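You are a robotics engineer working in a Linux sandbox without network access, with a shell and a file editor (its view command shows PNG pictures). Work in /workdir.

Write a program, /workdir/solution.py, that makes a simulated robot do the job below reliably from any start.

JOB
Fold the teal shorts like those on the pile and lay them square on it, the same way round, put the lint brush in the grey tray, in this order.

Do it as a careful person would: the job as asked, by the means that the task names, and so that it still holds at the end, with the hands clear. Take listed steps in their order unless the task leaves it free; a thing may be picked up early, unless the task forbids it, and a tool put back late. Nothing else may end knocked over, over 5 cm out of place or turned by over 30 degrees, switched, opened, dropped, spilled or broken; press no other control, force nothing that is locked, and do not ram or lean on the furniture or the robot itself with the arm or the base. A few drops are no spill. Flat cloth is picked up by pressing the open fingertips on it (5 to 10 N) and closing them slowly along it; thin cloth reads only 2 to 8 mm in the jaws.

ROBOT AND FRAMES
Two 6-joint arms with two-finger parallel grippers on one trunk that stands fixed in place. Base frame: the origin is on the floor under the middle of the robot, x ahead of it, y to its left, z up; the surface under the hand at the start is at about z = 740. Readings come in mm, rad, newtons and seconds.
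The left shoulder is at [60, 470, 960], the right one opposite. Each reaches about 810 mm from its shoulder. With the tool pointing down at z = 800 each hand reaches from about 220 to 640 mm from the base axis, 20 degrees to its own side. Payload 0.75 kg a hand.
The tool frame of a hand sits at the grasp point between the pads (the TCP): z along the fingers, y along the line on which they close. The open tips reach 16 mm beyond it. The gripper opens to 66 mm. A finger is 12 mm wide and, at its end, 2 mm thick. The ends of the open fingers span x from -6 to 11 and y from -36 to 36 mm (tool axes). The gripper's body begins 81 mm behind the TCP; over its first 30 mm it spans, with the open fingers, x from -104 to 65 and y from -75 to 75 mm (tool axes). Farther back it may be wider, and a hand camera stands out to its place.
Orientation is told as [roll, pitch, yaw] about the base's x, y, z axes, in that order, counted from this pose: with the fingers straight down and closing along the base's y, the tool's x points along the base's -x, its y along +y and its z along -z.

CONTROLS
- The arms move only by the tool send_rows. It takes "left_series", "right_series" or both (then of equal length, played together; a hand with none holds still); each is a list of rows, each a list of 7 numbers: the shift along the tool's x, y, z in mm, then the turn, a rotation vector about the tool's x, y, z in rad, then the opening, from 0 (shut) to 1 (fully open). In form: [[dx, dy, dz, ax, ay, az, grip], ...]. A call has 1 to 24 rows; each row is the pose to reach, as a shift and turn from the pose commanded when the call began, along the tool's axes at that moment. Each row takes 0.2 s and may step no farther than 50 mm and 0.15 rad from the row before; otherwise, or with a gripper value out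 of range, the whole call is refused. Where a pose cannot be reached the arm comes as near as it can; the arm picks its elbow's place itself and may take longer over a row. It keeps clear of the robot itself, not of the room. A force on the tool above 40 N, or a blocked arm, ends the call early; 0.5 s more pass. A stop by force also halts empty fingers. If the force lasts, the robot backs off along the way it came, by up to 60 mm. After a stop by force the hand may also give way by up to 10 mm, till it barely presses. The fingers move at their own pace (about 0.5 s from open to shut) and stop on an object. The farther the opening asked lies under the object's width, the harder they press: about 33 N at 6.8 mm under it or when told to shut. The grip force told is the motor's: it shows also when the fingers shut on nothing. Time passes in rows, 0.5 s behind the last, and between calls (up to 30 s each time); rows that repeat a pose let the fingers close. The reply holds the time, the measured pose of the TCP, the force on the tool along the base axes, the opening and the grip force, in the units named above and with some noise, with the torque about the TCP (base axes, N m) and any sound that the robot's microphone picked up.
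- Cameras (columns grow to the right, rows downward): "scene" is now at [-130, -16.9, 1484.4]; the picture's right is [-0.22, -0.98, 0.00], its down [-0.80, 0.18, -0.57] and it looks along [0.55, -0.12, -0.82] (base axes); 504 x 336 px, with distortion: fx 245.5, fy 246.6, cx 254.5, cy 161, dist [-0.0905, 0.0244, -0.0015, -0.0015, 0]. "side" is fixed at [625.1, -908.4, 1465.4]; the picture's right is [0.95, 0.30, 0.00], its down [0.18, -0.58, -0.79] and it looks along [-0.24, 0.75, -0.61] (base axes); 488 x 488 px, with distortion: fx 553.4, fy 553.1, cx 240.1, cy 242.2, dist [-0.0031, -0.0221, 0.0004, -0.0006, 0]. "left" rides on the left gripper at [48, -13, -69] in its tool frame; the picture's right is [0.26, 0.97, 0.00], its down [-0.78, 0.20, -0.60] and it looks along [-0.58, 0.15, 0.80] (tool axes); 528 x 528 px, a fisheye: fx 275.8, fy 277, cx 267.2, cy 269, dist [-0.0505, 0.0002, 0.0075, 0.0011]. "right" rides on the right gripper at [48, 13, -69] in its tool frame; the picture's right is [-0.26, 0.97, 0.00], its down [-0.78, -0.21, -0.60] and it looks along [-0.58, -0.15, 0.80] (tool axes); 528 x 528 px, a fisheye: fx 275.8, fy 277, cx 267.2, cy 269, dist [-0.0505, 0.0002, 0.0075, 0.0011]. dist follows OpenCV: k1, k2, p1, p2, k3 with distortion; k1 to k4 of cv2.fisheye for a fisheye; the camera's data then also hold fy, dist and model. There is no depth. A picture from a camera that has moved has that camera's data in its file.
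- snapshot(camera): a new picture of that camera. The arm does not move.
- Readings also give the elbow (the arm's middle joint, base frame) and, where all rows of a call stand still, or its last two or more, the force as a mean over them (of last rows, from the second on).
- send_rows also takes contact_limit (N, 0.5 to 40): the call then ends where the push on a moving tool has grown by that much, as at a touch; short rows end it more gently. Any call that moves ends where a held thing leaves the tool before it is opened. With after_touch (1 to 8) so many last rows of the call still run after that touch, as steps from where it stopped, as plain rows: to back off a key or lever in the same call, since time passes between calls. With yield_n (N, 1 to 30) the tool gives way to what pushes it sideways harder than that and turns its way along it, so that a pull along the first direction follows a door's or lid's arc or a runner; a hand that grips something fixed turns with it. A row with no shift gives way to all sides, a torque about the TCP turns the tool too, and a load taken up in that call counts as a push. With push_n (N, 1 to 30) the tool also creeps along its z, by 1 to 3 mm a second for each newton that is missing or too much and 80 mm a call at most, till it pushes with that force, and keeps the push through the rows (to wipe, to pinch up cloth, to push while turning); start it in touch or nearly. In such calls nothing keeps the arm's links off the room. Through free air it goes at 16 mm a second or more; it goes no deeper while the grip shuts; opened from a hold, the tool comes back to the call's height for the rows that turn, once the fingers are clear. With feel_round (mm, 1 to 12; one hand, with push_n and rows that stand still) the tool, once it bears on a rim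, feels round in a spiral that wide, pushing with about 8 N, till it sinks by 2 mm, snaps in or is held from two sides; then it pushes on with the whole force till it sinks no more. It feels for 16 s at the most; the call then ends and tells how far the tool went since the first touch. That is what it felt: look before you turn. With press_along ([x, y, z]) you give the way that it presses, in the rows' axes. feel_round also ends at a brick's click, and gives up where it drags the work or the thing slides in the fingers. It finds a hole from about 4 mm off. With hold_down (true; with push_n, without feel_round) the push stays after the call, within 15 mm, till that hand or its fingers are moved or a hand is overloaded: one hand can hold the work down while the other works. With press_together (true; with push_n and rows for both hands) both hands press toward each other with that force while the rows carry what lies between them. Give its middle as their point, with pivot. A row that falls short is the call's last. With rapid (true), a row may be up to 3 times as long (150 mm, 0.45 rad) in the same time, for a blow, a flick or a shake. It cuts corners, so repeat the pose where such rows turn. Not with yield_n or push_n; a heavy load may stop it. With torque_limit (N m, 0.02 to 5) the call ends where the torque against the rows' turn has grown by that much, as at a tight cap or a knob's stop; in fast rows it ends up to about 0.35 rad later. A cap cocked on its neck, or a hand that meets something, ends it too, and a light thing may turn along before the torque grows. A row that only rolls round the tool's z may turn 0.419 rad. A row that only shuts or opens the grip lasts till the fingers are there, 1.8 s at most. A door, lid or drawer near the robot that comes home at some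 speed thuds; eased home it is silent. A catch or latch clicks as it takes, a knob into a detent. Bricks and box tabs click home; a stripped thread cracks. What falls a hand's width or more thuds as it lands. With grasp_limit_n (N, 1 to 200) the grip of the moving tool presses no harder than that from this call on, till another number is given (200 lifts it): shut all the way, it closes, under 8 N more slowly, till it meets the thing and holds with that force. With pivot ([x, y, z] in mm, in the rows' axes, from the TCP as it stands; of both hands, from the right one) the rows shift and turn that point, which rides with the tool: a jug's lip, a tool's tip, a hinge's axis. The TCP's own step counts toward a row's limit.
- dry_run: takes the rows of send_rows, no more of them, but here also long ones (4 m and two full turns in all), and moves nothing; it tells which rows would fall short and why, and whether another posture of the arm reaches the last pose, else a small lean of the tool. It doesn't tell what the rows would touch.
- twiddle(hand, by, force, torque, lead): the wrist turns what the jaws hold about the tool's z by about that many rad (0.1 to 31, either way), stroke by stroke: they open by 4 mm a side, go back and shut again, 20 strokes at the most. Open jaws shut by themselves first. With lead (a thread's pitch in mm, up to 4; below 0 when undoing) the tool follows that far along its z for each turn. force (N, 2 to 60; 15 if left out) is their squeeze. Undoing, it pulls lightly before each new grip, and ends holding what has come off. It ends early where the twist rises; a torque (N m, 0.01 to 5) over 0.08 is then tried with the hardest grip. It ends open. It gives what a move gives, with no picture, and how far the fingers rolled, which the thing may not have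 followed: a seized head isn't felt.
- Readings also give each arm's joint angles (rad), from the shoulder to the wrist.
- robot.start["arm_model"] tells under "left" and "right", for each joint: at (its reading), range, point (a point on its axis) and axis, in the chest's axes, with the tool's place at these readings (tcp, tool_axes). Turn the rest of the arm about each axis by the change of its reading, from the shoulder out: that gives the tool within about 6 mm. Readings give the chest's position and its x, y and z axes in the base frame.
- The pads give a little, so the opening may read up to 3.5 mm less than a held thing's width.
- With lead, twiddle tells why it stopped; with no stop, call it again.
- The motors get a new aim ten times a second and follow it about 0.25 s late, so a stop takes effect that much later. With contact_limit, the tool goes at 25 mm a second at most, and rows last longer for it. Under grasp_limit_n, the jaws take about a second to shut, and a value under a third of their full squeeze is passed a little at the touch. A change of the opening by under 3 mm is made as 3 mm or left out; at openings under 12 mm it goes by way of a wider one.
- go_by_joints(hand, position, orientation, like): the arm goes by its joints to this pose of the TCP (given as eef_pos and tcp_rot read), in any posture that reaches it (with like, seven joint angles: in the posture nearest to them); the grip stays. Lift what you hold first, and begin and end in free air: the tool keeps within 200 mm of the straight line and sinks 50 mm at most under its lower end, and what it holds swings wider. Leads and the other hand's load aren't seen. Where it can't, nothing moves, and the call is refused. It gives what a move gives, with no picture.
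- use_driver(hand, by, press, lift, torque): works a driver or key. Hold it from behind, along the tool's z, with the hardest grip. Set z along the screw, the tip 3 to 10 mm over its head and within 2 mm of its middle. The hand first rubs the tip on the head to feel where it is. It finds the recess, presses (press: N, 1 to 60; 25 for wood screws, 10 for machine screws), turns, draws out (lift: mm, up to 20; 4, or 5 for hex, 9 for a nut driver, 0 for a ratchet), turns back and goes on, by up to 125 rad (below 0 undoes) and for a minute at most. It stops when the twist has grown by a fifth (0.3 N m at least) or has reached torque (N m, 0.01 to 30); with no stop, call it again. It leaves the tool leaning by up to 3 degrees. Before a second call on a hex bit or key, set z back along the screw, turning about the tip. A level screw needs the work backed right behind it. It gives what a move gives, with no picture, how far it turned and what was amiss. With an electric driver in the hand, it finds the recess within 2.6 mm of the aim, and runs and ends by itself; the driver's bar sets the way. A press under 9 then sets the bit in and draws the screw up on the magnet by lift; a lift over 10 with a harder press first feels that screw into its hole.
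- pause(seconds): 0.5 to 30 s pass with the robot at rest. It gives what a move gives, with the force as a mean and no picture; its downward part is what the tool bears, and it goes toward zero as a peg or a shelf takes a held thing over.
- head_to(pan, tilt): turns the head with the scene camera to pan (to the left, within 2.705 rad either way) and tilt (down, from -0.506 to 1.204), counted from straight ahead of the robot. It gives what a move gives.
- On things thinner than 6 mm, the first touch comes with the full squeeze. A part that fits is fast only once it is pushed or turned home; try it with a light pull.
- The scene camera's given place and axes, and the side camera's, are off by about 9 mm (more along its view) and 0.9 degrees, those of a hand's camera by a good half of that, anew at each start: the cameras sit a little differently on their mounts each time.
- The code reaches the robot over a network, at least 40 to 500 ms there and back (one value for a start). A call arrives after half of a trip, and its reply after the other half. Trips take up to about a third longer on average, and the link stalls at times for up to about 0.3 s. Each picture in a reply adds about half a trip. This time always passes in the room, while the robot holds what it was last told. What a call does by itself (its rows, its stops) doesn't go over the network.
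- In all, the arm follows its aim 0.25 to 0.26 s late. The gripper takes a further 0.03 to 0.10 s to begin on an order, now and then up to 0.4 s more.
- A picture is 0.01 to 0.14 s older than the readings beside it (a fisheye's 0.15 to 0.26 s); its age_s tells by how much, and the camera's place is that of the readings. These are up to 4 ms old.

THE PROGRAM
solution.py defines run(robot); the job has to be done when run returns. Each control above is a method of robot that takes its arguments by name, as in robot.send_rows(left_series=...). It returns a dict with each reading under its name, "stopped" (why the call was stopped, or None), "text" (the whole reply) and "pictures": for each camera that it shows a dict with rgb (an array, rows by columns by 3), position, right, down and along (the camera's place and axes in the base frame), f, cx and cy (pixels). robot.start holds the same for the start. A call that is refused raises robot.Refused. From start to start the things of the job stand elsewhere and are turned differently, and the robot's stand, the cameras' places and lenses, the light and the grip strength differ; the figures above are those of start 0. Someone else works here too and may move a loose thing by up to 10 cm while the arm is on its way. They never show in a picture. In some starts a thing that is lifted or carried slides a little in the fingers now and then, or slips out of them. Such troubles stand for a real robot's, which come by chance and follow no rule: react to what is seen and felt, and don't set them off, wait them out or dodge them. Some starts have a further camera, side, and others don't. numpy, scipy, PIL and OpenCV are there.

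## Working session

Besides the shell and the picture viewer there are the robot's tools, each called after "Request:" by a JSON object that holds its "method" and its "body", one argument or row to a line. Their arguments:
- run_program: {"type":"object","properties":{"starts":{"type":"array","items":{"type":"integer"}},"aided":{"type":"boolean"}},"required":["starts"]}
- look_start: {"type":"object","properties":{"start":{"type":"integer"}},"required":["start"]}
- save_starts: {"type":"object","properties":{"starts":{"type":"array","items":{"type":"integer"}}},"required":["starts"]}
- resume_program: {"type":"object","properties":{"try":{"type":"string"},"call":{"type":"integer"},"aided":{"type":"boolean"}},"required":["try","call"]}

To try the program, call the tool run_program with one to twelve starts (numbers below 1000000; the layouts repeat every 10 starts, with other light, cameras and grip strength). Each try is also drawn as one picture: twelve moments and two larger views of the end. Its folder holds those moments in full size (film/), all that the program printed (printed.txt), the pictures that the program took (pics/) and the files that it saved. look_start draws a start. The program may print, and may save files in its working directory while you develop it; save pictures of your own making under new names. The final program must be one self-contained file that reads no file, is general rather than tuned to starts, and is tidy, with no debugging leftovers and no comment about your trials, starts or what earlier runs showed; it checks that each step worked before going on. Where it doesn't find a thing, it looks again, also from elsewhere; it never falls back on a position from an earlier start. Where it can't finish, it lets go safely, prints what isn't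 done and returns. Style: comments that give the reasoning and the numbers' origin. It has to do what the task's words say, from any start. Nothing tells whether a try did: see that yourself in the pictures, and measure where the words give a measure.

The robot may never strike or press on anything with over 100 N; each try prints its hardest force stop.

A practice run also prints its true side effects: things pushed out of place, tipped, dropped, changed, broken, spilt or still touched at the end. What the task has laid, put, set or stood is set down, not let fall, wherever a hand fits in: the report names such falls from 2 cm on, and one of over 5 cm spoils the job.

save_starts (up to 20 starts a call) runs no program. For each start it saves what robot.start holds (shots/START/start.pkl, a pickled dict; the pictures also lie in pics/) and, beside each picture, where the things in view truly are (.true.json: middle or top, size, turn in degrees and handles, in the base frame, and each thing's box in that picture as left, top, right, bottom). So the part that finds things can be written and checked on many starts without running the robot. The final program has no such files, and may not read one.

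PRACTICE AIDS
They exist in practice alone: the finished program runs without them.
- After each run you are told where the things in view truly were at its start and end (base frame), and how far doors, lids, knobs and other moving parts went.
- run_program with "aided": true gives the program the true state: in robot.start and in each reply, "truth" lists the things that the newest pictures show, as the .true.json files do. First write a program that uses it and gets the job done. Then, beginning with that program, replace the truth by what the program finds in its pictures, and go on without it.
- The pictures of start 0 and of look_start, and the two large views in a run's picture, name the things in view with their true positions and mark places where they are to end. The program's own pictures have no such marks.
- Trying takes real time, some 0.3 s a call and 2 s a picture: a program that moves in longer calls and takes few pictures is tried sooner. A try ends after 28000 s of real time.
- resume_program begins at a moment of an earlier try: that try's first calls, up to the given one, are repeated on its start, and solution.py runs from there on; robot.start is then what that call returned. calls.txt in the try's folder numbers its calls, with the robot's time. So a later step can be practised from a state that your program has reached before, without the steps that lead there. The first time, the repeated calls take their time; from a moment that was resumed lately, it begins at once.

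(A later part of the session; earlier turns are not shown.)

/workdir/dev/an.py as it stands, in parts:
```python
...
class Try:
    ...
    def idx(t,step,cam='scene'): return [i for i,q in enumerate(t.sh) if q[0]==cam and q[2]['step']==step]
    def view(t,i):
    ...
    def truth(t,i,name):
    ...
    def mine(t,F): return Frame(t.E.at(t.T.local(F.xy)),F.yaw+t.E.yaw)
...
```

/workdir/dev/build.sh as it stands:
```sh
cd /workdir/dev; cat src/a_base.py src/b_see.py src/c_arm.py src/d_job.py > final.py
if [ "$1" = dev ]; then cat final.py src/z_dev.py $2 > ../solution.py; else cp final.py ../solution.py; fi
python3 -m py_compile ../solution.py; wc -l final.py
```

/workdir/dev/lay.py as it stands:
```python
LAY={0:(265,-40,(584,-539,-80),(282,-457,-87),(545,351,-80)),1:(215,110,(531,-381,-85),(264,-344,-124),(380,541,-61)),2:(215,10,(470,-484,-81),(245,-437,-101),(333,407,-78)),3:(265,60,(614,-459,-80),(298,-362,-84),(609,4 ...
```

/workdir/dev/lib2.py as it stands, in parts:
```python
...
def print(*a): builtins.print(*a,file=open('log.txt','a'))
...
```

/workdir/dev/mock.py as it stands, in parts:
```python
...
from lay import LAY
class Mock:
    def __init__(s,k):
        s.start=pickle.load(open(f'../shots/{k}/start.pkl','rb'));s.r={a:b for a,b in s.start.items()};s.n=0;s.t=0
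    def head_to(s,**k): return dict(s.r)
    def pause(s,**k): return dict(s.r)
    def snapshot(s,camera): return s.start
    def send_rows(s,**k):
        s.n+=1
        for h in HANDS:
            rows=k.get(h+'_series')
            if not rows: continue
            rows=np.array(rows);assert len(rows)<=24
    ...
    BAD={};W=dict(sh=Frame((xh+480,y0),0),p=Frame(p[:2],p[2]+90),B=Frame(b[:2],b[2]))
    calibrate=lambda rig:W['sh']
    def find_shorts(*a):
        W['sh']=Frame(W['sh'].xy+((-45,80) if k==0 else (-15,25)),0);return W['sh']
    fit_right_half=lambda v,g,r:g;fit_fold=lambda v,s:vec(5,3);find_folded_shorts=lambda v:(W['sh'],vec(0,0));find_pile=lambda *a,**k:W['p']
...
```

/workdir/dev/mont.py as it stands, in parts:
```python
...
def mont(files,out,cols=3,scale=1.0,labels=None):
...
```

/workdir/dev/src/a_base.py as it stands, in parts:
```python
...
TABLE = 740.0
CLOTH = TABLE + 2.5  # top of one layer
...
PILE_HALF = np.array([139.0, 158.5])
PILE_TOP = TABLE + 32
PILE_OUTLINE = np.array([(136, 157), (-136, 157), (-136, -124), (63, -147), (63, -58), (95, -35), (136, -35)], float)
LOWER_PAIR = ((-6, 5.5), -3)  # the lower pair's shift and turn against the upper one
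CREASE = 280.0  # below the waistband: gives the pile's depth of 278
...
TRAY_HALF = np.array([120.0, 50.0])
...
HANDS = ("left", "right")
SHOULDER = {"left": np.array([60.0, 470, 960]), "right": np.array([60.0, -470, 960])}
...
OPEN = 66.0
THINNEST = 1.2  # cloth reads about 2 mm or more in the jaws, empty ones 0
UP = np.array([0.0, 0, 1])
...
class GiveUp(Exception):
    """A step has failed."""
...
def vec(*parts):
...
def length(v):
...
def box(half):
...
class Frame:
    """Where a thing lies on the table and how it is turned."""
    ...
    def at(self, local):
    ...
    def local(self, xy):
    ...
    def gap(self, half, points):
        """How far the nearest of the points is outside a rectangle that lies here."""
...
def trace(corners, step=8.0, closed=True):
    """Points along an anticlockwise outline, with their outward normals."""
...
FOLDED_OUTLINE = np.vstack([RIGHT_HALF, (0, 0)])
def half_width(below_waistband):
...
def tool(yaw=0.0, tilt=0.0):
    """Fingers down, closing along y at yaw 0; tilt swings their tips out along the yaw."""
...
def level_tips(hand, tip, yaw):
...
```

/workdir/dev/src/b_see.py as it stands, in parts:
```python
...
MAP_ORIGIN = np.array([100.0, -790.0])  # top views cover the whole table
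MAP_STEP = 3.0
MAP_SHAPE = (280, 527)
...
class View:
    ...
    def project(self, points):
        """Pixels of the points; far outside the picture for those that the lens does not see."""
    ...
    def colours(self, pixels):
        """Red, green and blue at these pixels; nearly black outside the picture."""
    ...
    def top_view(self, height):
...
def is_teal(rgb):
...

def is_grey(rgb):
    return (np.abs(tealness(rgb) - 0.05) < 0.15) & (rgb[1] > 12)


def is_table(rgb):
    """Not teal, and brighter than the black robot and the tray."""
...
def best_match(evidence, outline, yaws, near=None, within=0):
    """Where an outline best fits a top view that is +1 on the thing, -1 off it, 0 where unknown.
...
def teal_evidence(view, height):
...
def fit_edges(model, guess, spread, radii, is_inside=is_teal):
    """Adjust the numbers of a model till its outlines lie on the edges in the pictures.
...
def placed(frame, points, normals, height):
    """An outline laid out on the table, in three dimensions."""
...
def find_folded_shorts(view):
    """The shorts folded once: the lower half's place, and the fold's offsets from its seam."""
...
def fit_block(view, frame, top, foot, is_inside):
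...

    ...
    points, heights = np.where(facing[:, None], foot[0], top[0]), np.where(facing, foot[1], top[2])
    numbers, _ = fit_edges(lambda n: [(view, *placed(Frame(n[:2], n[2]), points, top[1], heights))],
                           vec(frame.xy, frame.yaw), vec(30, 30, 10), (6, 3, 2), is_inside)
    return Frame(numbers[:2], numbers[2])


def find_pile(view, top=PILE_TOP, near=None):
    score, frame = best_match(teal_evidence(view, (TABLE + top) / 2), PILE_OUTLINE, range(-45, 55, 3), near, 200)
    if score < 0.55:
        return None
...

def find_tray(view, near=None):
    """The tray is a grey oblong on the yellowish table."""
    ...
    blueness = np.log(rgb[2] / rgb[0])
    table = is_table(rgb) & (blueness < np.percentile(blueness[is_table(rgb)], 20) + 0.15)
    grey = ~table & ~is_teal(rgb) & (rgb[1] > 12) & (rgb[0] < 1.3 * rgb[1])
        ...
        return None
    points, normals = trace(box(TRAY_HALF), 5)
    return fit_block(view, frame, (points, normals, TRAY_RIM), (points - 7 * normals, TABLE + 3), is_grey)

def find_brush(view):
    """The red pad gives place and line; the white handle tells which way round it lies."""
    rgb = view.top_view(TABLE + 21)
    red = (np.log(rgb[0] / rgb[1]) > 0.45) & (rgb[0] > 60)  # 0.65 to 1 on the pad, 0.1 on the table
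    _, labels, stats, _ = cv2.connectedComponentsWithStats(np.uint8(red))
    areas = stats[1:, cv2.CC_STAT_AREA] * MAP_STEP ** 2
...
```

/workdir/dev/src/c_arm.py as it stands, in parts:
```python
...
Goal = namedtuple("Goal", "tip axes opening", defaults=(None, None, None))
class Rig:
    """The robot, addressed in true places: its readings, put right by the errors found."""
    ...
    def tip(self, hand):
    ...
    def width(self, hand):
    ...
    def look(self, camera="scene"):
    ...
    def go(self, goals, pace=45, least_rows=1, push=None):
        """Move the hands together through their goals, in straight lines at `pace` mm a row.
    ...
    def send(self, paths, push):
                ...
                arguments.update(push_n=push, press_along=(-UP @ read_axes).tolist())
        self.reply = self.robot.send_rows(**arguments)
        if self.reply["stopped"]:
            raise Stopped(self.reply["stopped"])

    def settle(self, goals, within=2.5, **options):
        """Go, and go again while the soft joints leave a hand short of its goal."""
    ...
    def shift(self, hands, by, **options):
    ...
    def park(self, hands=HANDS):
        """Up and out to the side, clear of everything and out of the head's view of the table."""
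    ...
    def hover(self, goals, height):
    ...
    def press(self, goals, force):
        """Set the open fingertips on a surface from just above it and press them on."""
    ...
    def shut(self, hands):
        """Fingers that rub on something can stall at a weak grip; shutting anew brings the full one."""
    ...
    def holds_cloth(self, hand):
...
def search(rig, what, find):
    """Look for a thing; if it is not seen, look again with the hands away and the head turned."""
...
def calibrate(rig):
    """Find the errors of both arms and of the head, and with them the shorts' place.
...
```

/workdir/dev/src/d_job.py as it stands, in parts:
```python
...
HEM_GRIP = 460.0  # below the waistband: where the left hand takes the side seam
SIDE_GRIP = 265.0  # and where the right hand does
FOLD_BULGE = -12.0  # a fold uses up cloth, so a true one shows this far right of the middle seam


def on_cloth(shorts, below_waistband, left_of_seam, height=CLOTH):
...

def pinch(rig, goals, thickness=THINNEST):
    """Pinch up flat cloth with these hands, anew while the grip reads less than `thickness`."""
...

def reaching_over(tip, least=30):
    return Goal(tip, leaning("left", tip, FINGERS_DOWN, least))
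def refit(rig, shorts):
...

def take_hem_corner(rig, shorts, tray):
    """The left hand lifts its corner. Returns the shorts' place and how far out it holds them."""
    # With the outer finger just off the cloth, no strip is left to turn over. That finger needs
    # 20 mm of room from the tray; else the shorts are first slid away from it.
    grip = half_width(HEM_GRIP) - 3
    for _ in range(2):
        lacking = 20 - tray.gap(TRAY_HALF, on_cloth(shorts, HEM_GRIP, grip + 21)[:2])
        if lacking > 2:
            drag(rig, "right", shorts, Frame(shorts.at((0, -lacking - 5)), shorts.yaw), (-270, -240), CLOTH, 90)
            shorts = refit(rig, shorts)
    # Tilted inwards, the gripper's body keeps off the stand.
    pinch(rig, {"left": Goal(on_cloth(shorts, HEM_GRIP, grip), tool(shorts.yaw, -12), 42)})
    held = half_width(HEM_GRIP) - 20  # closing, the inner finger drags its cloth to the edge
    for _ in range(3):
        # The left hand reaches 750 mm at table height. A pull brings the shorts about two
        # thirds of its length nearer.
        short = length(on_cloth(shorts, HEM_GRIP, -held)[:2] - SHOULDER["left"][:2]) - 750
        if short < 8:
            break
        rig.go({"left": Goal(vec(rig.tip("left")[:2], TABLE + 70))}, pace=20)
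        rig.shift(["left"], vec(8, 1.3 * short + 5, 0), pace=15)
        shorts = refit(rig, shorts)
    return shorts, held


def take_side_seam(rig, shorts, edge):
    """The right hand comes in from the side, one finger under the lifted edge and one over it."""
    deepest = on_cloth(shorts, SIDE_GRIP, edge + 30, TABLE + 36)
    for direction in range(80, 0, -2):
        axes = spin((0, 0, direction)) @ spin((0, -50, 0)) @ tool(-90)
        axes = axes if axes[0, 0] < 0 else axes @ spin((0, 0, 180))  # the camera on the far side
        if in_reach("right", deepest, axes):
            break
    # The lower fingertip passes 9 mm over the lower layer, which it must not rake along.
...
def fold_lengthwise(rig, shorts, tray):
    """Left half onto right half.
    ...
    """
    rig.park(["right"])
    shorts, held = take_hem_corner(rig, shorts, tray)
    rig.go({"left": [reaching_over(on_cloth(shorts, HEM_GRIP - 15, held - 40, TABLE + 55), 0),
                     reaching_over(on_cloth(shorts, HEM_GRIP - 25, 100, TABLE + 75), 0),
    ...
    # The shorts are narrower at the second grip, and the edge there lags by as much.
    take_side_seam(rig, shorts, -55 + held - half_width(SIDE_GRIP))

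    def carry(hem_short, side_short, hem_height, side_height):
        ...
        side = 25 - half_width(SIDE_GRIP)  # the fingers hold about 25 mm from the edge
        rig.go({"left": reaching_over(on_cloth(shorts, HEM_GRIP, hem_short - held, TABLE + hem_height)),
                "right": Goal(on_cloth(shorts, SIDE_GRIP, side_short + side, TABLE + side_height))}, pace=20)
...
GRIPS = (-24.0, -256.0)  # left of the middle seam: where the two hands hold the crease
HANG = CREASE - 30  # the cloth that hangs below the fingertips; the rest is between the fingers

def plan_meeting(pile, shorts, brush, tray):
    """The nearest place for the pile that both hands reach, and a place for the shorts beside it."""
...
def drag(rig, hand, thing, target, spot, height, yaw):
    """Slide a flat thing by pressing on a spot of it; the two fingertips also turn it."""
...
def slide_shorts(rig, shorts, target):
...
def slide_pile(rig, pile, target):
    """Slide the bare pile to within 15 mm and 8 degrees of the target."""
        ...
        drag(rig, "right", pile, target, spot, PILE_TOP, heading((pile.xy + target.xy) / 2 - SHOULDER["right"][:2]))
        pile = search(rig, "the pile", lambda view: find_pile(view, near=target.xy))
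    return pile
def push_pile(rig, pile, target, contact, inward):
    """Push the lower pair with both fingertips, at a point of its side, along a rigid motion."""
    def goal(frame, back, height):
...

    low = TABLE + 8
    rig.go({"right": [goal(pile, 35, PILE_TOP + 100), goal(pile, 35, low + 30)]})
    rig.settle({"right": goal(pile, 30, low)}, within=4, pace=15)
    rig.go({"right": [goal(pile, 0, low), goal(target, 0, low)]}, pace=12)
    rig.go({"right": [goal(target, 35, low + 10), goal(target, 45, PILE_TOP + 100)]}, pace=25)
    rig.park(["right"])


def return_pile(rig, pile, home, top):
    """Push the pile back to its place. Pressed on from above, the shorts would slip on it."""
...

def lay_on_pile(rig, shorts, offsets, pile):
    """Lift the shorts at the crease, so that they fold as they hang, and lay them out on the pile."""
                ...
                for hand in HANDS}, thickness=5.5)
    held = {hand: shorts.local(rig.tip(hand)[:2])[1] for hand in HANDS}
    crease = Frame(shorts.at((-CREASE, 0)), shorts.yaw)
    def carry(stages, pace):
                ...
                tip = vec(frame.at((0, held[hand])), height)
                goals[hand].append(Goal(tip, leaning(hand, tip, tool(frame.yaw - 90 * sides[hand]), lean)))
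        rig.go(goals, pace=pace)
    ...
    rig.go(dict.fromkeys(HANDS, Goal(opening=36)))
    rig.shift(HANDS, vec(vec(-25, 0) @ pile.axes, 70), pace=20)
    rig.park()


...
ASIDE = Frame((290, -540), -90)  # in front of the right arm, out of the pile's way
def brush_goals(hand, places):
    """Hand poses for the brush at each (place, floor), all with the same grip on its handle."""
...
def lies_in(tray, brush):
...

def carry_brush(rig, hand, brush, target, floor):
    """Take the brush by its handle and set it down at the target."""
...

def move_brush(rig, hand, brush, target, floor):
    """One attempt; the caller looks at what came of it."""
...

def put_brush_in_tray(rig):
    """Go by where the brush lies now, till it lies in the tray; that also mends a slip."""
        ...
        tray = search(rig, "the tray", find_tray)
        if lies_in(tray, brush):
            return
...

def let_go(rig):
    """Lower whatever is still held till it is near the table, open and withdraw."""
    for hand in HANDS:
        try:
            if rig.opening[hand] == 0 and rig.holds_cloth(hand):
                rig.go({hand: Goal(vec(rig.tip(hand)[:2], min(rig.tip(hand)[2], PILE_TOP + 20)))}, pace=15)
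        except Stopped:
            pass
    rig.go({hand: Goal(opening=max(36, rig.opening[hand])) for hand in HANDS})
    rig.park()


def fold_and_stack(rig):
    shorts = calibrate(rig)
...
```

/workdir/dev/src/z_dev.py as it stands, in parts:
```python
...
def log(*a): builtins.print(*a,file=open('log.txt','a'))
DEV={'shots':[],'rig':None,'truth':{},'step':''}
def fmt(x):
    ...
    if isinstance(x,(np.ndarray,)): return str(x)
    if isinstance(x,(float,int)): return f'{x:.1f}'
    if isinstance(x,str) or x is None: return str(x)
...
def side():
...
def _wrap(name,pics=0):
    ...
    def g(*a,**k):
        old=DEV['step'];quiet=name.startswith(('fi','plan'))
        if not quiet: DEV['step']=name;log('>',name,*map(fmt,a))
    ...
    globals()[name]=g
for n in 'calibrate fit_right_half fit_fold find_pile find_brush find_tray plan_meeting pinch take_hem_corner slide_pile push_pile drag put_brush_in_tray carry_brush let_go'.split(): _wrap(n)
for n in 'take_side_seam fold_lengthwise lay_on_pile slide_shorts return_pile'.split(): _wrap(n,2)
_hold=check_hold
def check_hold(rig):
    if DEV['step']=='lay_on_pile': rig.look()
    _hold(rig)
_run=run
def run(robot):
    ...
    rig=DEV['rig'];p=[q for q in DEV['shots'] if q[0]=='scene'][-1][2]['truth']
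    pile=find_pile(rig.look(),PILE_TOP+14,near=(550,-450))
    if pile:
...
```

View /workdir/runs/016_start22/film.png

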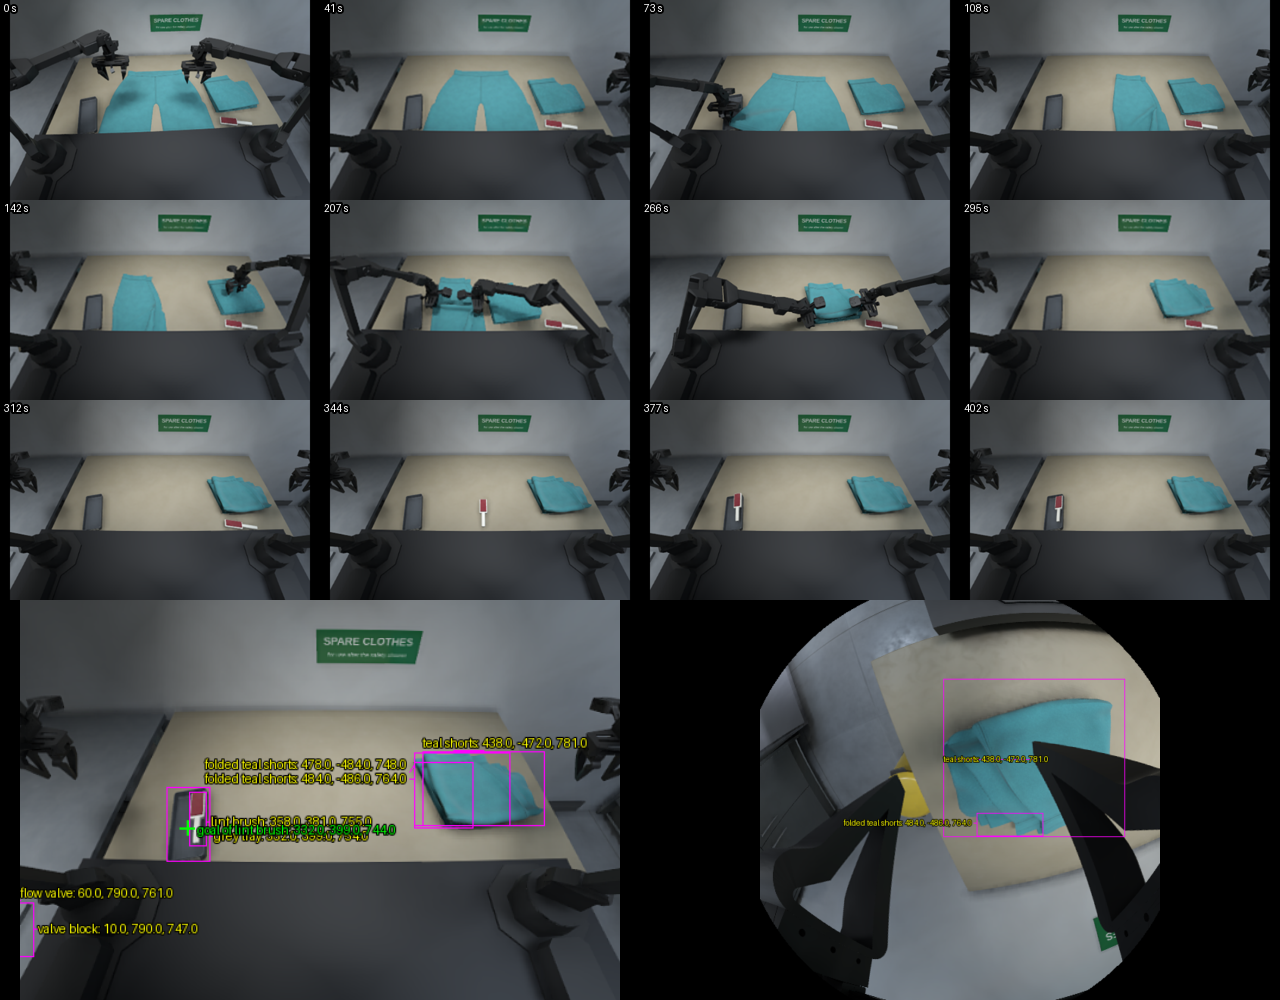

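```bash
cd /workdir/dev; python3 - <<'E'
p='src/d_job.py';s=open(p).read()
old=s[s.index("    # With the outer finger just off the cloth"):s.index("    # Tilted inwards, the gripper")]
new='''    # With the outer finger just off the cloth, no strip is left to turn over. That finger needs
    # 20 mm of room from the tray. Else the shorts are first slid away from it, and away from the
    # robot too, since the pull below brings them nearer.
    grip = half_width(HEM_GRIP) - 3
    for _ in range(2):
        lacking = 20 - tray.gap(TRAY_HALF, on_cloth(shorts, HEM_GRIP, grip + 21)[:2])
        if lacking > 2:
            drag(rig, "right", shorts, Frame(shorts.at((1.5 * lacking, -lacking)), shorts.yaw), (-70, -140), CLOTH, 30)
            shorts = refit(rig, shorts)
'''
s=s.replace(old,new)
s=s.replace('''    low = TABLE + 8
''','''    low = TABLE + 17  # the hand sinks by up to 8 mm on the way, and would jam on the table
''')
s=s.replace('"""Push the lower pair with both fingertips, at a point of its side, along a rigid motion."""','"""Push the pile with both fingertips, at a point of its side, along a rigid motion."""')
old=s[s.index("def carry_brush("):s.index("def move_brush(")]
new='''def take_brush(rig, hand, brush, target, floor):
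    """Grip the handle. Returns the hand's poses for taking and putting, or None if it has no hold."""
    for _ in range(4):  # the brush may be moved while the hand is on its way: look again from close by
        goals = brush_goals(hand, [(brush, TABLE), (target, floor)])
        if goals is None:
            raise GiveUp("the brush is out of reach")
        rig.hover({hand: goals[0]}, 130)
        rig.hover({hand: goals[0]}, 80)
        seen = find_brush(rig.look(hand))
        if seen is None:
            return None
        moved, brush = length(seen.xy - brush.xy) > 20, seen
        if moved:
            continue
        take, put = brush_goals(hand, [(brush, TABLE), (target, floor)]) or goals
        rig.settle({hand: take._replace(tip=take.tip + 30 * UP)})
        if brush_lies_at(rig.look(hand), brush):
            rig.settle({hand: take}, pace=10)
            rig.shut([hand])
            return (take, put) if holds_brush(rig, hand) else None
    return None


def holds_brush(rig, hand):
    return 10 < rig.width(hand) < 26  # the handle is 18 mm wide


def set_down(rig, hand, put, height):
    """Carry the brush over its place and lower it. False if it lands on something on the way."""
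    over = Goal(vec(put.tip[:2], height), put.axes)
    rig.go({hand: over}, pace=20)
    rig.settle({hand: over})
    rig.go({hand: Goal(put.tip)}, pace=10)
    # Friction alone leaves the hand 5 mm short, with a few newtons.
    if rig.tip(hand)[2] > put.tip[2] + 6 and rig.reply[hand + "_contact_force"][2] > 15:
        rig.go({hand: over}, pace=20)
        return False
    rig.settle({hand: Goal(put.tip)}, within=3)
    return True


def carry_brush(rig, hand, brush, target, floor):
    poses = take_brush(rig, hand, brush, target, floor)
    if poses:
        take, put = poses
        # If the brush tips in the fingers, its head hangs up to 40 mm lower; it must still clear the rim.
        height = take.tip[2] + (50 if floor == TABLE else 75)
        rig.settle({hand: Goal(vec(take.tip[:2], height))}, within=6, pace=20)
        if not set_down(rig, hand, put, height):
            set_down(rig, hand, take, height)
    rig.go({hand: Goal(opening=36)}, least_rows=2)
    rig.shift([hand], 60 * UP, pace=20)


'''
s=s.replace(old,new)
old=s[s.index("def put_brush_in_tray("):s.index("        if lies_in(tray, brush):")]
new='''def put_brush_in_tray(rig, tray):
    """Go by where the brush lies now, till it lies in the tray; that also mends a slip."""
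    for _ in range(8):
        brush = search(rig, "the brush", find_brush)
        tray = search(rig, "the tray", lambda view: find_tray(view, tray.xy))
'''
s=s.replace(old,new)
old=s[s.index("def fold_and_stack("):]
new='''def make_room(rig, pile, shorts, tray):
    """Plan where the pile and the shorts meet; the brush is moved aside only if it must be."""
    for _ in range(4):
        brush = search(rig, "the brush", find_brush)
        plan = plan_meeting(pile, shorts, brush, tray)
        if plan:
            return plan
        move_brush(rig, "right", brush, ASIDE, TABLE)
    raise GiveUp("there is no room to bring the pile within reach of both hands")


def fold_and_stack(rig, shorts, tray):
    fold_lengthwise(rig, shorts, tray)
    shorts, _ = search(rig, "the folded shorts", find_folded_shorts)
    home = search(rig, "the pile", lambda view: find_pile(view, near=(550, -450)))
    meeting, beside = make_room(rig, home, shorts, search(rig, "the tray", lambda view: find_tray(view, tray.xy)))
    slide_shorts(rig, shorts, beside)
    pile = slide_pile(rig, home, meeting)
    shorts, offsets = search(rig, "the folded shorts", find_folded_shorts)
    lay_on_pile(rig, shorts, offsets, pile)
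    top = PILE_TOP + 14
    pile = search(rig, "the pile", lambda view: find_pile(view, top, meeting.xy))
    return_pile(rig, pile, home, top)


def run(robot):
    rig = Rig(robot)
    shorts = calibrate(rig)
    rig.park()
    tray = search(rig, "the tray", find_tray)
    try:
        fold_and_stack(rig, shorts, tray)
    except GiveUp as trouble:
        print(f"Not done: the shorts are not on the pile ({trouble}).")
        let_go(rig)
    try:
        put_brush_in_tray(rig, tray)
    except GiveUp as trouble:
        print(f"Not done: the brush is not in the tray ({trouble}).")
        let_go(rig)
'''
s=s.replace(old,new)
open(p,'w').write(s)

p='src/b_see.py';s=open(p).read()
s=s.replace('''    numbers, _ = fit_edges(lambda n: [(view, *placed(Frame(n[:2], n[2]), points, top[1], heights))],
                           vec(frame.xy, frame.yaw), vec(30, 30, 10), (6, 3, 2), is_inside)
    return Frame(numbers[:2], numbers[2])''','''    numbers, (on_edge,) = fit_edges(lambda n: [(view, *placed(Frame(n[:2], n[2]), points, top[1], heights))],
                                    vec(frame.xy, frame.yaw), vec(30, 30, 10), (6, 3, 2), is_inside)
    return Frame(numbers[:2], numbers[2]) if on_edge.mean() > 0.4 else None''')
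old=s[s.index("    table = is_table(rgb) & (blueness"):s.index("    points, normals = trace(box(TRAY_HALF), 5)")]
new='''    table = is_table(rgb) & ~is_red(rgb) & (blueness < np.percentile(blueness[is_table(rgb)], 20) + 0.15)
    grey = ~table & ~is_teal(rgb) & (rgb[1] > 12) & (rgb[0] < 1.3 * rgb[1])
    score, frame = best_match(grey * 1.0 - table, box(TRAY_HALF), range(-90, 90, 3), near, 140)
    if score < (0.55 if near is None else 0.35):  # the brush may hide part of it
        return None
'''
s=s.replace(old,new)
s=s.replace('''    red = (np.log(rgb[0] / rgb[1]) > 0.45) & (rgb[0] > 60)  # 0.65 to 1 on the pad, 0.1 on the table
    _, labels, stats, _ = cv2.connectedComponentsWithStats(np.uint8(red))''','''    _, labels, stats, _ = cv2.connectedComponentsWithStats(np.uint8(is_red(rgb)))''')
s=s.replace('''def is_grey(rgb):''','''def is_red(rgb):
    return (np.log(rgb[0] / rgb[1]) > 0.45) & (rgb[0] > 40)  # 0.65 to 1 on the brush's pad, 0.1 on the table


def is_grey(rgb):''')
s=s.rstrip('\n')+'''


def brush_lies_at(view, brush):
    """From close by only the pad's end at the handle is sure to show: it must be where expected."""
    def red(along):
        spots = brush.at([(x, y) for x in along for y in (-9, 0, 9)])
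        return is_red(view.colours(view.project(np.column_stack([spots, np.full(len(spots), TABLE + 21)])))).mean()

    return red((-22, -28)) > 0.7 and red((8, 14)) < 0.3


'''
open(p,'w').write(s)
E
sh build.sh dev; cat > t11.py <<'E'
from an import *
import an
FE=fit_edges;BM=best_match;last={}
def fe(*a,**k): r=FE(*a,**k);last['on']=r[1][0].mean();return r
def bm(*a,**k): r=BM(*a,**k);last['sc']=r[0];return r
an.fit_edges=fe;an.best_match=bm
for s in range(20,30):
    t=Try('016',s);o=[]
    for i in [t.idx('')[0],t.idx('put_brush_in_tray')[-1]]:
        q=t.truth(i,'grey tray');T=t.mine(Frame(q['centre'][:2],q['yaw']+90));last.clear();b=find_tray(t.view(i),None if not o else T.xy)
        o.append(('None' if b is None else f"{T.local(b.xy)}")+f" {last['sc']:.2f} {last.get('on',0):.2f}")
    for i,top in ((t.idx('')[1],PILE_TOP),(t.idx('slide_pile')[-1],PILE_TOP),(t.idx('lay_on_pile')[-1],PILE_TOP+14)):
        T=t.mine(t.pile(i));last.clear();b=find_pile(t.view(i),top,T.xy)
        o.append(('None' if b is None else f"{T.local(b.xy)}{b.yaw-T.yaw:.0f}")+f" {last['sc']:.2f} {last.get('on',0):.2f}")
    print(s,' | '.join(o))
ims=[cv2.imread(Try('016',s).fs[Try('016',s).idx('carry_brush',h)[k]]) for s,h,k in ((20,'right',0),(20,'left',0),(25,'right',1),(21,'right',0))]
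mont(ims,'/tmp/a.png',4,.55)
E
python3 t11.py
```

```text
1079 final.py
20 [-4. -6.] 0.93 0.93 | [-3. -6.] 0.79 0.90 | [-2.  1.]-0 0.83 0.96 | None 0.25 0.00 | [-1. -3.]2 0.65 0.86
21 [-7. -6.] 0.87 0.82 | [-6. -5.] 0.68 0.73 | [ 3. -0.]1 0.84 0.98 | [-30. 214.]7 0.67 0.96 | [ 2. -3.]-0 0.66 0.98
22 [-2. -7.] 0.77 0.80 | [-2. -5.] 0.65 0.64 | [ 0. -0.]-0 0.86 0.98 | None 0.41 0.00 | [-12.  -4.]1 0.65 0.71
23 [-4.  3.] 0.87 0.96 | [-2. -1.] 0.74 0.86 | [-0.  3.]-1 0.86 0.99 | None 0.41 0.00 | [ 2. -1.]0 0.67 0.99
24 [-2. -5.] 0.93 0.96 | [-2. -5.] 0.72 0.93 | [ 3. -2.]0 0.86 0.99 | None 0.50 0.00 | [ 5. -5.]1 0.71 0.97
25 [-7. -5.] 0.91 0.85 | None 0.40 0.34 | [ 2. -3.]0 0.79 0.99 | None 0.31 0.00 | [ 3. -1.]0 0.65 0.99
26 [ 1. -5.] 0.92 0.93 | [-1. -5.] 0.91 0.87 | [-3. -2.]1 0.87 0.96 | None 0.51 0.00 | [ 3. -3.]1 0.77 0.96
27 [-3. -6.] 0.85 0.92 | [-3. -6.] 0.63 0.84 | [ 1. -4.]0 0.85 0.98 | None 0.29 0.00 | [ 2. -4.]2 0.75 0.95
28 [ 1. -5.] 0.82 0.95 | [ 0. -5.] 0.64 0.95 | [-2. -2.]1 0.89 0.95 | [-158.  130.]2 0.55 0.41 | [3. 0.]-1 0.83 0.96
29 [-3. -6.] 0.91 0.94 | [-4. -5.] 0.77 0.86 | [4. 1.]1 0.84 0.97 | None 0.43 0.00 | [ 5. -4.]0 0.70 0.96
```

View /tmp/a.png

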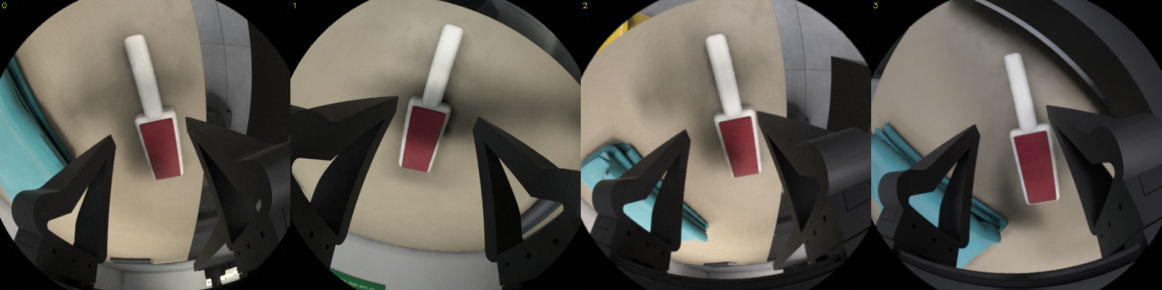

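```bash
cd /workdir/dev; python3 - <<'E'
p='src/b_see.py';s=open(p).read()
s=s.replace("(points - 7 * normals, TABLE + 3)","(points, TABLE)")
s=s.replace("if on_edge.mean() > 0.4 else None","if on_edge.mean() > 0.3 else None")
s=s.replace('''range(-45, 55, 3), near, 200)
    if score < 0.55:''','''range(-45, 55, 3), near, 200)
    if score < 0.45:''')
s=s.replace("def find_pile(view, top=PILE_TOP, near=None):","def find_pile(view, near, top=PILE_TOP):")
s=s.replace('''def find_tray(view, near=None):''','''def stray_cloth(view, frame, outline, top, margin):
    """The teal area (cm2) that lies more than `margin` beyond an outline, left of its right side."""
    hull = cv2.convexHull(np.float32(outline))[:, 0]
    # Seen at a slant, a thick thing covers the table up to the shadow of its top.
    shadow = view.position[:2] + (frame.at(hull) - view.position[:2]) * (view.position[2] - TABLE) / (view.position[2] - top)
    corners = (np.vstack([frame.at(hull), shadow]) - MAP_ORIGIN)[:, ::-1] / MAP_STEP
    outside = np.ones(MAP_SHAPE, np.uint8)
    cv2.fillConvexPoly(outside, cv2.convexHull(np.int32(np.round(corners))), 0)
    stray = is_teal(view.top_view(TABLE)) & (cv2.distanceTransform(outside, cv2.DIST_L2, 3) * MAP_STEP > margin)
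    return stray


def find_tray(view, near=None):''')
open(p,'w').write(s)
E
sh build.sh dev; cat > t12.py <<'E'
from an import *
import an
for run,S in (('016',range(20,30)),('014',range(10)),('015',(10,11,12,14,18,19))):
  for s in S:
    t=Try(run,s);o=[]
    if not t.idx('lay_on_pile'): continue
    i=t.idx('lay_on_pile')[-1];v=t.view(i);T=t.mine(t.pile(i));b=find_pile(v,T.xy,PILE_TOP+14)
    if b is None: print(s,None);continue
    print(run,s,[int(stray_cloth(v,b,box(PILE_HALF),PILE_TOP+25,m).sum()*.09) for m in (5,10,15,20,25)],end=' || ')
    i=t.idx('fold_lengthwise')[-1];v=t.view(i);r=find_folded_shorts(v)
    if r:
        sc=best_match(teal_evidence(v,CLOTH),FOLDED_OUTLINE+(240,0),range(-10,11,2))[0]
        print(r[1],round(sc,2))
    else: print()
E
python3 t12.py
```

```text
1091 final.py
016 20 [0, 0, 0, 0, 0] || [-8. -0.] 0.8
016 21 [0, 0, 0, 0, 0] || [-12.  -9.] 0.84
016 22 [0, 0, 0, 0, 0] || [1. 7.] 0.73
016 23 [0, 0, 0, 0, 0] || [ -2. -10.] 0.89
016 24 [0, 0, 0, 0, 0] || [-7. -3.] 0.79
016 25 [0, 0, 0, 0, 0] || [-8. -7.] 0.91
016 26 [0, 0, 0, 0, 0] || [-13. -11.] 0.83
016 27 [0, 0, 0, 0, 0] || [-7. -7.] 0.91
016 28 [0, 0, 0, 0, 0] || [-14.  -9.] 0.83
016 29 [0, 0, 0, 0, 0] || [-17.  -8.] 0.82
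014 0 [0, 0, 0, 0, 0] || [-12.  -3.] 0.82
014 1 [93, 80, 69, 59, 49] || [ 2. -9.] 0.83
014 2 [0, 0, 0, 0, 0] || [ 3. -1.] 0.82
014 3 [232, 215, 201, 189, 175] || [-7. -8.] 0.91
014 4 [0, 0, 0, 0, 0] || [-14.  -9.] 0.82
014 5 [0, 0, 0, 0, 0] || [ -6. -14.] 0.89
014 6 [0, 0, 0, 0, 0] || [-13. -11.] 0.82
014 7 [0, 0, 0, 0, 0] || [-10. -13.] 0.89
014 9 [0, 0, 0, 0, 0] || [-15.  -3.] 0.79
015 10 [0, 0, 0, 0, 0] || [-12.  -5.] 0.81
015 11 [0, 0, 0, 0, 0] || [-12. -10.] 0.84
015 12 [88, 69, 55, 42, 29] || [3. 7.] 0.76
015 14 [215, 201, 189, 171, 153] || [-6. -6.] 0.8
015 18 [24, 12, 5, 2, 0] || [-13. -11.] 0.83
015 19 [8, 2, 0, 0, 0] || [-16.  -7.] 0.8
```

```bash
cd /workdir/dev; python3 - <<'E'
p='src/b_see.py';s=open(p).read()
old=s[s.index("def stray_cloth("):s.index("def find_tray(")]
new='''def sticks_out(view, frame, outline, top, margin):
    """Whether more than 5 cm2 of teal lie near an outline, but over `margin` outside it."""
    # Seen at a slant, a thick thing hides the table as far as its top's shadow from the camera.
    foot = frame.at(outline)
    shadow = view.position[:2] + (foot - view.position[:2]) * (view.position[2] - TABLE) / (view.position[2] - top)
    cells = (np.vstack([foot, shadow]) - MAP_ORIGIN)[:, ::-1] / MAP_STEP
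    outside = cv2.fillConvexPoly(np.ones(MAP_SHAPE, np.uint8), cv2.convexHull(np.int32(np.round(cells))), 0)
    distance = cv2.distanceTransform(outside, cv2.DIST_L2, 3) * MAP_STEP
    return np.sum(is_teal(view.top_view(TABLE)) & (distance > margin) & (distance < margin + 15)) * MAP_STEP ** 2 > 500


'''
s=s.replace(old,new);open(p,'w').write(s)

p='src/c_arm.py';s=open(p).read()
s=s.replace('''        self.reply = self.robot.send_rows(**arguments)
''','''        try:
            self.reply = self.robot.send_rows(**arguments)
        except self.robot.Refused as refusal:
            raise GiveUp(f"a move was refused: {refusal}") from refusal
''')
open(p,'w').write(s)

p='src/d_job.py';s=open(p).read()
old=s[s.index("def pinch("):s.index("def reaching_over(")]
new='''def pinch(rig, goals, thickness):
    """Pinch up flat cloth with these hands, anew while a grip reads less than `thickness`."""
    rig.hover(goals, 60)
    for _ in range(3):
        rig.press(goals, 6)
        rig.shut(goals)
        with suppress(Stopped):  # the widths tell which hand is empty
            rig.shift(goals, 28 * UP, least_rows=3)
        goals = {hand: goal for hand, goal in goals.items() if rig.width(hand) < thickness}
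        if not goals:
            return True
        rig.go({hand: Goal(opening=goal.opening) for hand, goal in goals.items()})
    return False


'''
s=s.replace(old,new)
old=s[s.index("def take_hem_corner("):s.index("def take_side_seam(")]
new='''def take_hem_corner(rig, shorts, tray):
    """The left hand pinches its corner. Returns the shorts' place."""
    grip = half_width(HEM_GRIP) - 3  # with the outer finger just off the cloth, no strip turns over
    for _ in range(5):
        # That finger needs 20 mm of room from the tray. Else the shorts are first slid away from
        # it, and away from the robot too, since the next step brings them nearer.
        lacking = 20 - tray.gap(TRAY_HALF, on_cloth(shorts, HEM_GRIP, grip + 21)[:2])
        if lacking > 2:
            drag(rig, "right", shorts, Frame(shorts.at((1.5 * lacking, -lacking)), shorts.yaw), (-70, -140), CLOTH, 30)
        else:
            # Tilted inwards, the gripper's body keeps off the stand.
            held = pinch(rig, {"left": Goal(on_cloth(shorts, HEM_GRIP, grip), tool(shorts.yaw, -12), 42)}, THINNEST)
            if held and length(refit(rig, shorts).xy - shorts.xy) < 30:  # else they were moved meanwhile
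                return shorts
            let_go(rig)
        shorts = refit(rig, shorts)
    raise GiveUp("the left hand gets no hold of the hem")


def pull_within_reach(rig, shorts):
    """Pull the shorts to the left till the left hand can bring its corner to the other one."""
    for _ in range(3):
        # The left hand reaches 750 mm at table height. The shorts follow by about 3/4 of a pull.
        short = length(on_cloth(shorts, HEM_GRIP, -HEM_HELD)[:2] - SHOULDER["left"][:2]) - 750
        if short < 8:
            break
        rig.go({"left": Goal(vec(rig.tip("left")[:2], TABLE + 70))}, pace=20)
        rig.shift(["left"], vec(8, 1.3 * short + 5, 0), pace=15)
        shorts = refit(rig, shorts)
    return shorts


'''
s=s.replace(old,new)
s=s.replace('''SIDE_GRIP = 265.0  # and where the right hand does
''','''SIDE_GRIP = 265.0  # and where the right hand does
HEM_HELD = half_width(HEM_GRIP) - 20  # closing, the inner finger drags its cloth to the edge
''')
s=s.replace("    shorts, held = take_hem_corner(rig, shorts, tray)\n","    shorts = pull_within_reach(rig, take_hem_corner(rig, shorts, tray))\n")
s=s.replace("HEM_GRIP - 15, held - 40,","HEM_GRIP - 15, HEM_HELD - 40,").replace("-55 + held - half_width","-55 + HEM_HELD - half_width").replace("hem_short - held","hem_short - HEM_HELD")
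s=s.replace('''    rig.park(["right"])
    shorts = pull''','''    shorts = pull''')

old=s[s.index("def lay_on_pile("):s.index("    held = {hand: shorts.local(rig.tip(hand)[:2])[1]")]
new='''def take_crease(rig):
    """Both hands pinch the folded shorts on the line of the second fold. Returns what was seen of them."""
    # Jaws opened wide gather both layers: these read 6 mm or more, the upper one alone under 5.
    # Both layers can also read less, so in the end any hold is worth a try.
    for thickness in (5.5, THINNEST, THINNEST):
        shorts, offsets = search(rig, "the folded shorts", find_folded_shorts)
        goals = {}
        for hand, across in zip(HANDS, (GRIPS[0] + offsets[1], GRIPS[1])):
            spot = on_cloth(shorts, CREASE, across, CLOTH + 3)
            goals[hand] = Goal(spot, level_tips(hand, spot, shorts.yaw + INWARD[hand]), OPEN - 2)
        if pinch(rig, goals, thickness):
            return shorts, offsets
        let_go(rig)
    raise GiveUp("the fingers get no hold of the folded shorts")


def lay_on_pile(rig, pile):
    """Lift the shorts at the crease, so that they fold as they hang, and lay them out on the pile."""
    shorts, offsets = take_crease(rig)
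    extra = max(0.0, offsets.max())  # the piece is this much wider than those on the pile
'''
s=s.replace(old,new)
s=s.replace("tool(frame.yaw - 90 * sides[hand])","tool(frame.yaw + INWARD[hand])")
s=s.replace('''HANG = CREASE - 30''','''INWARD = {"left": -90, "right": 90}  # the hands' yaw there: they close across the crease
HANG = CREASE - 30''')
s=s.replace("find_pile(view, near=target.xy)","find_pile(view, target.xy)")
old=s[s.index("def return_pile("):s.index("def take_crease(")]
new='''def return_pile(rig, pile, home):
    """Push the pile back to its place. Pressed on from above, the shorts would slip on it."""
    for _ in range(7):
        way = pile.local(home.xy)
        inward = max(np.array([(0, -1), (1, 0), (0, 1)]), key=lambda side: way @ side)  # the sides in reach
        if way @ inward < 14:
            break
        # In stages of 170 mm, and within 27 degrees of straight ahead, lest the fingertips slip.
        part, across = min(1, 170 / (way @ inward)), np.array([-inward[1], inward[0]])
        line = inward + across * np.clip((way @ across) / (way @ inward), -0.5, 0.5)
        step, turn = line * part * (way @ inward), part * (home.yaw - pile.yaw)
        # A push e beside the middle turns a slab by e / r^2 per mm; r is about 115 mm here.
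        beside = np.clip(-115 ** 2 * np.radians(turn) / length(step), -30, 30)
        target = Frame(pile.at(step), pile.yaw - np.degrees(beside * length(step) / 115 ** 2))
        with suppress(Stopped):  # the next look shows how far it got
            push_pile(rig, pile, target, beside * across - line * (abs(PILE_HALF @ inward) + 10), inward)
        rig.park(["right"])
        pile = search(rig, "the pile", lambda view: find_pile(view, (pile.xy + target.xy) / 2, STACK_TOP))
    return pile


'''
s=s.replace(old,new)
s=s.replace('''    rig.go({"right": [goal(target, 35, low + 10), goal(target, 45, PILE_TOP + 100)]}, pace=25)
    rig.park(["right"])
''','''    rig.go({"right": [goal(target, 35, low + 10), goal(target, 45, PILE_TOP + 100)]}, pace=25)
''')
old=s[s.index("def let_go("):s.index("def make_room(")]
new='''def let_go(rig):
    """Lower whatever is still held till it is near the table, open and withdraw."""
    for hand in HANDS:
        if rig.opening[hand] == 0 and rig.holds_cloth(hand) and rig.tip(hand)[2] > STACK_TOP:
            with suppress(GiveUp):
                rig.go({hand: Goal(vec(rig.tip(hand)[:2], STACK_TOP))}, pace=15)
    with suppress(GiveUp):
        rig.go({hand: Goal(opening=max(50, rig.opening[hand])) for hand in HANDS})
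    with suppress(GiveUp):
        rig.park()


'''
s=s.replace(old,new)
old=s[s.index("def fold_and_stack("):]
new='''def stack(rig, tray):
    """Bring the pile and the once folded shorts together, lay them on it and put it back."""
    shorts, offsets = search(rig, "the folded shorts", find_folded_shorts)
    if np.abs(offsets - FOLD_BULGE).max() > 35:
        raise GiveUp("the first fold is not on the middle seam")
    home = search(rig, "the pile", lambda view: find_pile(view, shorts.at((-100, -500))))
    meeting, beside = make_room(rig, home, shorts, search(rig, "the tray", lambda view: find_tray(view, tray.xy)))
    slide_shorts(rig, shorts, beside)
    try:
        lay_on_pile(rig, slide_pile(rig, home, meeting))
    finally:  # the pile goes back even if it has not got the shorts
        let_go(rig)
        pile = return_pile(rig, search(rig, "the pile", lambda view: find_pile(view, meeting.xy, STACK_TOP)), home)
    if length(pile.xy - home.xy) > 40 or abs(pile.yaw - home.yaw) > 25:
        print("Not done: the pile is not back in its place.")
    if sticks_out(rig.look(), pile, box(PILE_HALF), STACK_TOP + 10, 15):
        print("Not done: the shorts do not lie square on the pile.")


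def run(robot):
    rig = Rig(robot)
    not_done = ["the shorts are not folded on the pile", "the brush is not in the tray"]
    try:
        shorts = calibrate(rig)
        rig.park()
        tray = search(rig, "the tray", find_tray)
        fold_lengthwise(rig, shorts, tray)
        stack(rig, tray)
        not_done.pop(0)
        put_brush_in_tray(rig, tray)
    except GiveUp as trouble:
        let_go(rig)
        print(f"Not done: {' and '.join(not_done)} ({trouble}).")
'''
s=s.replace(old,new)
s=s.replace('''    rig.shift(HANDS, vec(vec(-25, 0) @ pile.axes, 70), pace=20)
    rig.park()
''','''    rig.shift(HANDS, vec(vec(-25, 0) @ pile.axes, 70), pace=20)
''')
open(p,'w').write(s)
p='src/a_base.py';s=open(p).read()
s=s.replace("PILE_TOP = TABLE + 32\n","PILE_TOP = TABLE + 32\nSTACK_TOP = PILE_TOP + 14  # with the shorts on it\n")
open(p,'w').write(s)
p='src/z_dev.py';s=open(p).read()
s=s.replace("find_pile(rig.look(),PILE_TOP+14,near=(550,-450))","find_pile(rig.look(),(550,-450),PILE_TOP+14)")
s=s.replace("pinch take_hem_corner","pinch take_hem_corner pull_within_reach take_crease take_brush set_down brush_lies_at")
s=s.replace("'take_side_seam fold_lengthwise lay_on_pile slide_shorts return_pile'","'take_side_seam fold_lengthwise slide_shorts return_pile'").replace("slide_pile push_pile","slide_pile push_pile lay_on_pile")
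s=s.replace("    if isinstance(x,(float,int))","    if isinstance(x,(bool,np.bool_)): return str(x)\n    if isinstance(x,(float,int))").replace("startswith(('fi','plan'))","startswith(('fi','plan','brush_l'))")
s=s.replace("    if DEV['step']=='lay_on_pile': rig.look()\n","")
open(p,'w').write(s)
s=open('mock.py').read()
s=s.replace("class Mock:","class Mock:\n    Refused=KeyError").replace("    calibrate=lambda","    brush_lies_at=lambda *a:True;sticks_out=lambda *a:False\n    calibrate=lambda").replace("W['sh']=Frame(W['sh'].xy+((-45,80) if k==0 else (-15,25)),0);return W['sh']","\n        if sys._getframe(2).f_code.co_name=='pull_within_reach': W['sh']=Frame(W['sh'].xy+((-45,80) if k in (0,2) else (-15,25)),0)\n        return W['sh']")
open('mock.py','w').write(s)
E
sh build.sh dev; python3 mock.py | cut -c1-100; python3 -m pyflakes final.py 2>&1 | head
```

```text
1115 final.py
0 94 205 {'fold_lengthwise/runl': (563, 152, 859), 'carry/fold_lengthwisel': (583, 152, 769), 'park/
1 92 192 {'fold_lengthwise/runl': (558, 155, 904), 'carry/fold_lengthwisel': (569, 155, 814), 'park/
2 101 215 {'fold_lengthwise/runl': (568, 148, 882), 'carry/fold_lengthwisel': (584, 148, 792), 'park
3 93 200 {'park/let_gol': (361, 167, 977), 'push': [(556, -359, 13), (614, -459, 10)]}
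4 92 194 {'fold_lengthwise/runl': (558, 155, 904), 'carry/fold_lengthwisel': (569, 155, 814), 'park/
5 107 223 {'shift/lay_on_pilel': (528, 157, 899), 'let_go/stackl': (528, 157, 899), 'park/let_gol': 
6 93 197 {'fold_lengthwise/runl': (569, 151, 880), 'carry/fold_lengthwisel': (584, 151, 790), 'park/
7 112 234 {'park/runr': (603, 288, 1115), 'shift/lay_on_pilel': (471, 162, 891), 'let_go/stackl': (4
8 92 195 {'fold_lengthwise/runl': (558, 155, 904), 'carry/fold_lengthwisel': (569, 155, 814), 'park/
9 95 203 {'fold_lengthwise/runl': (563, 134, 860), 'carry/fold_lengthwisel': (583, 134, 770), 'park/
python3.13: No module named pyflakes
```

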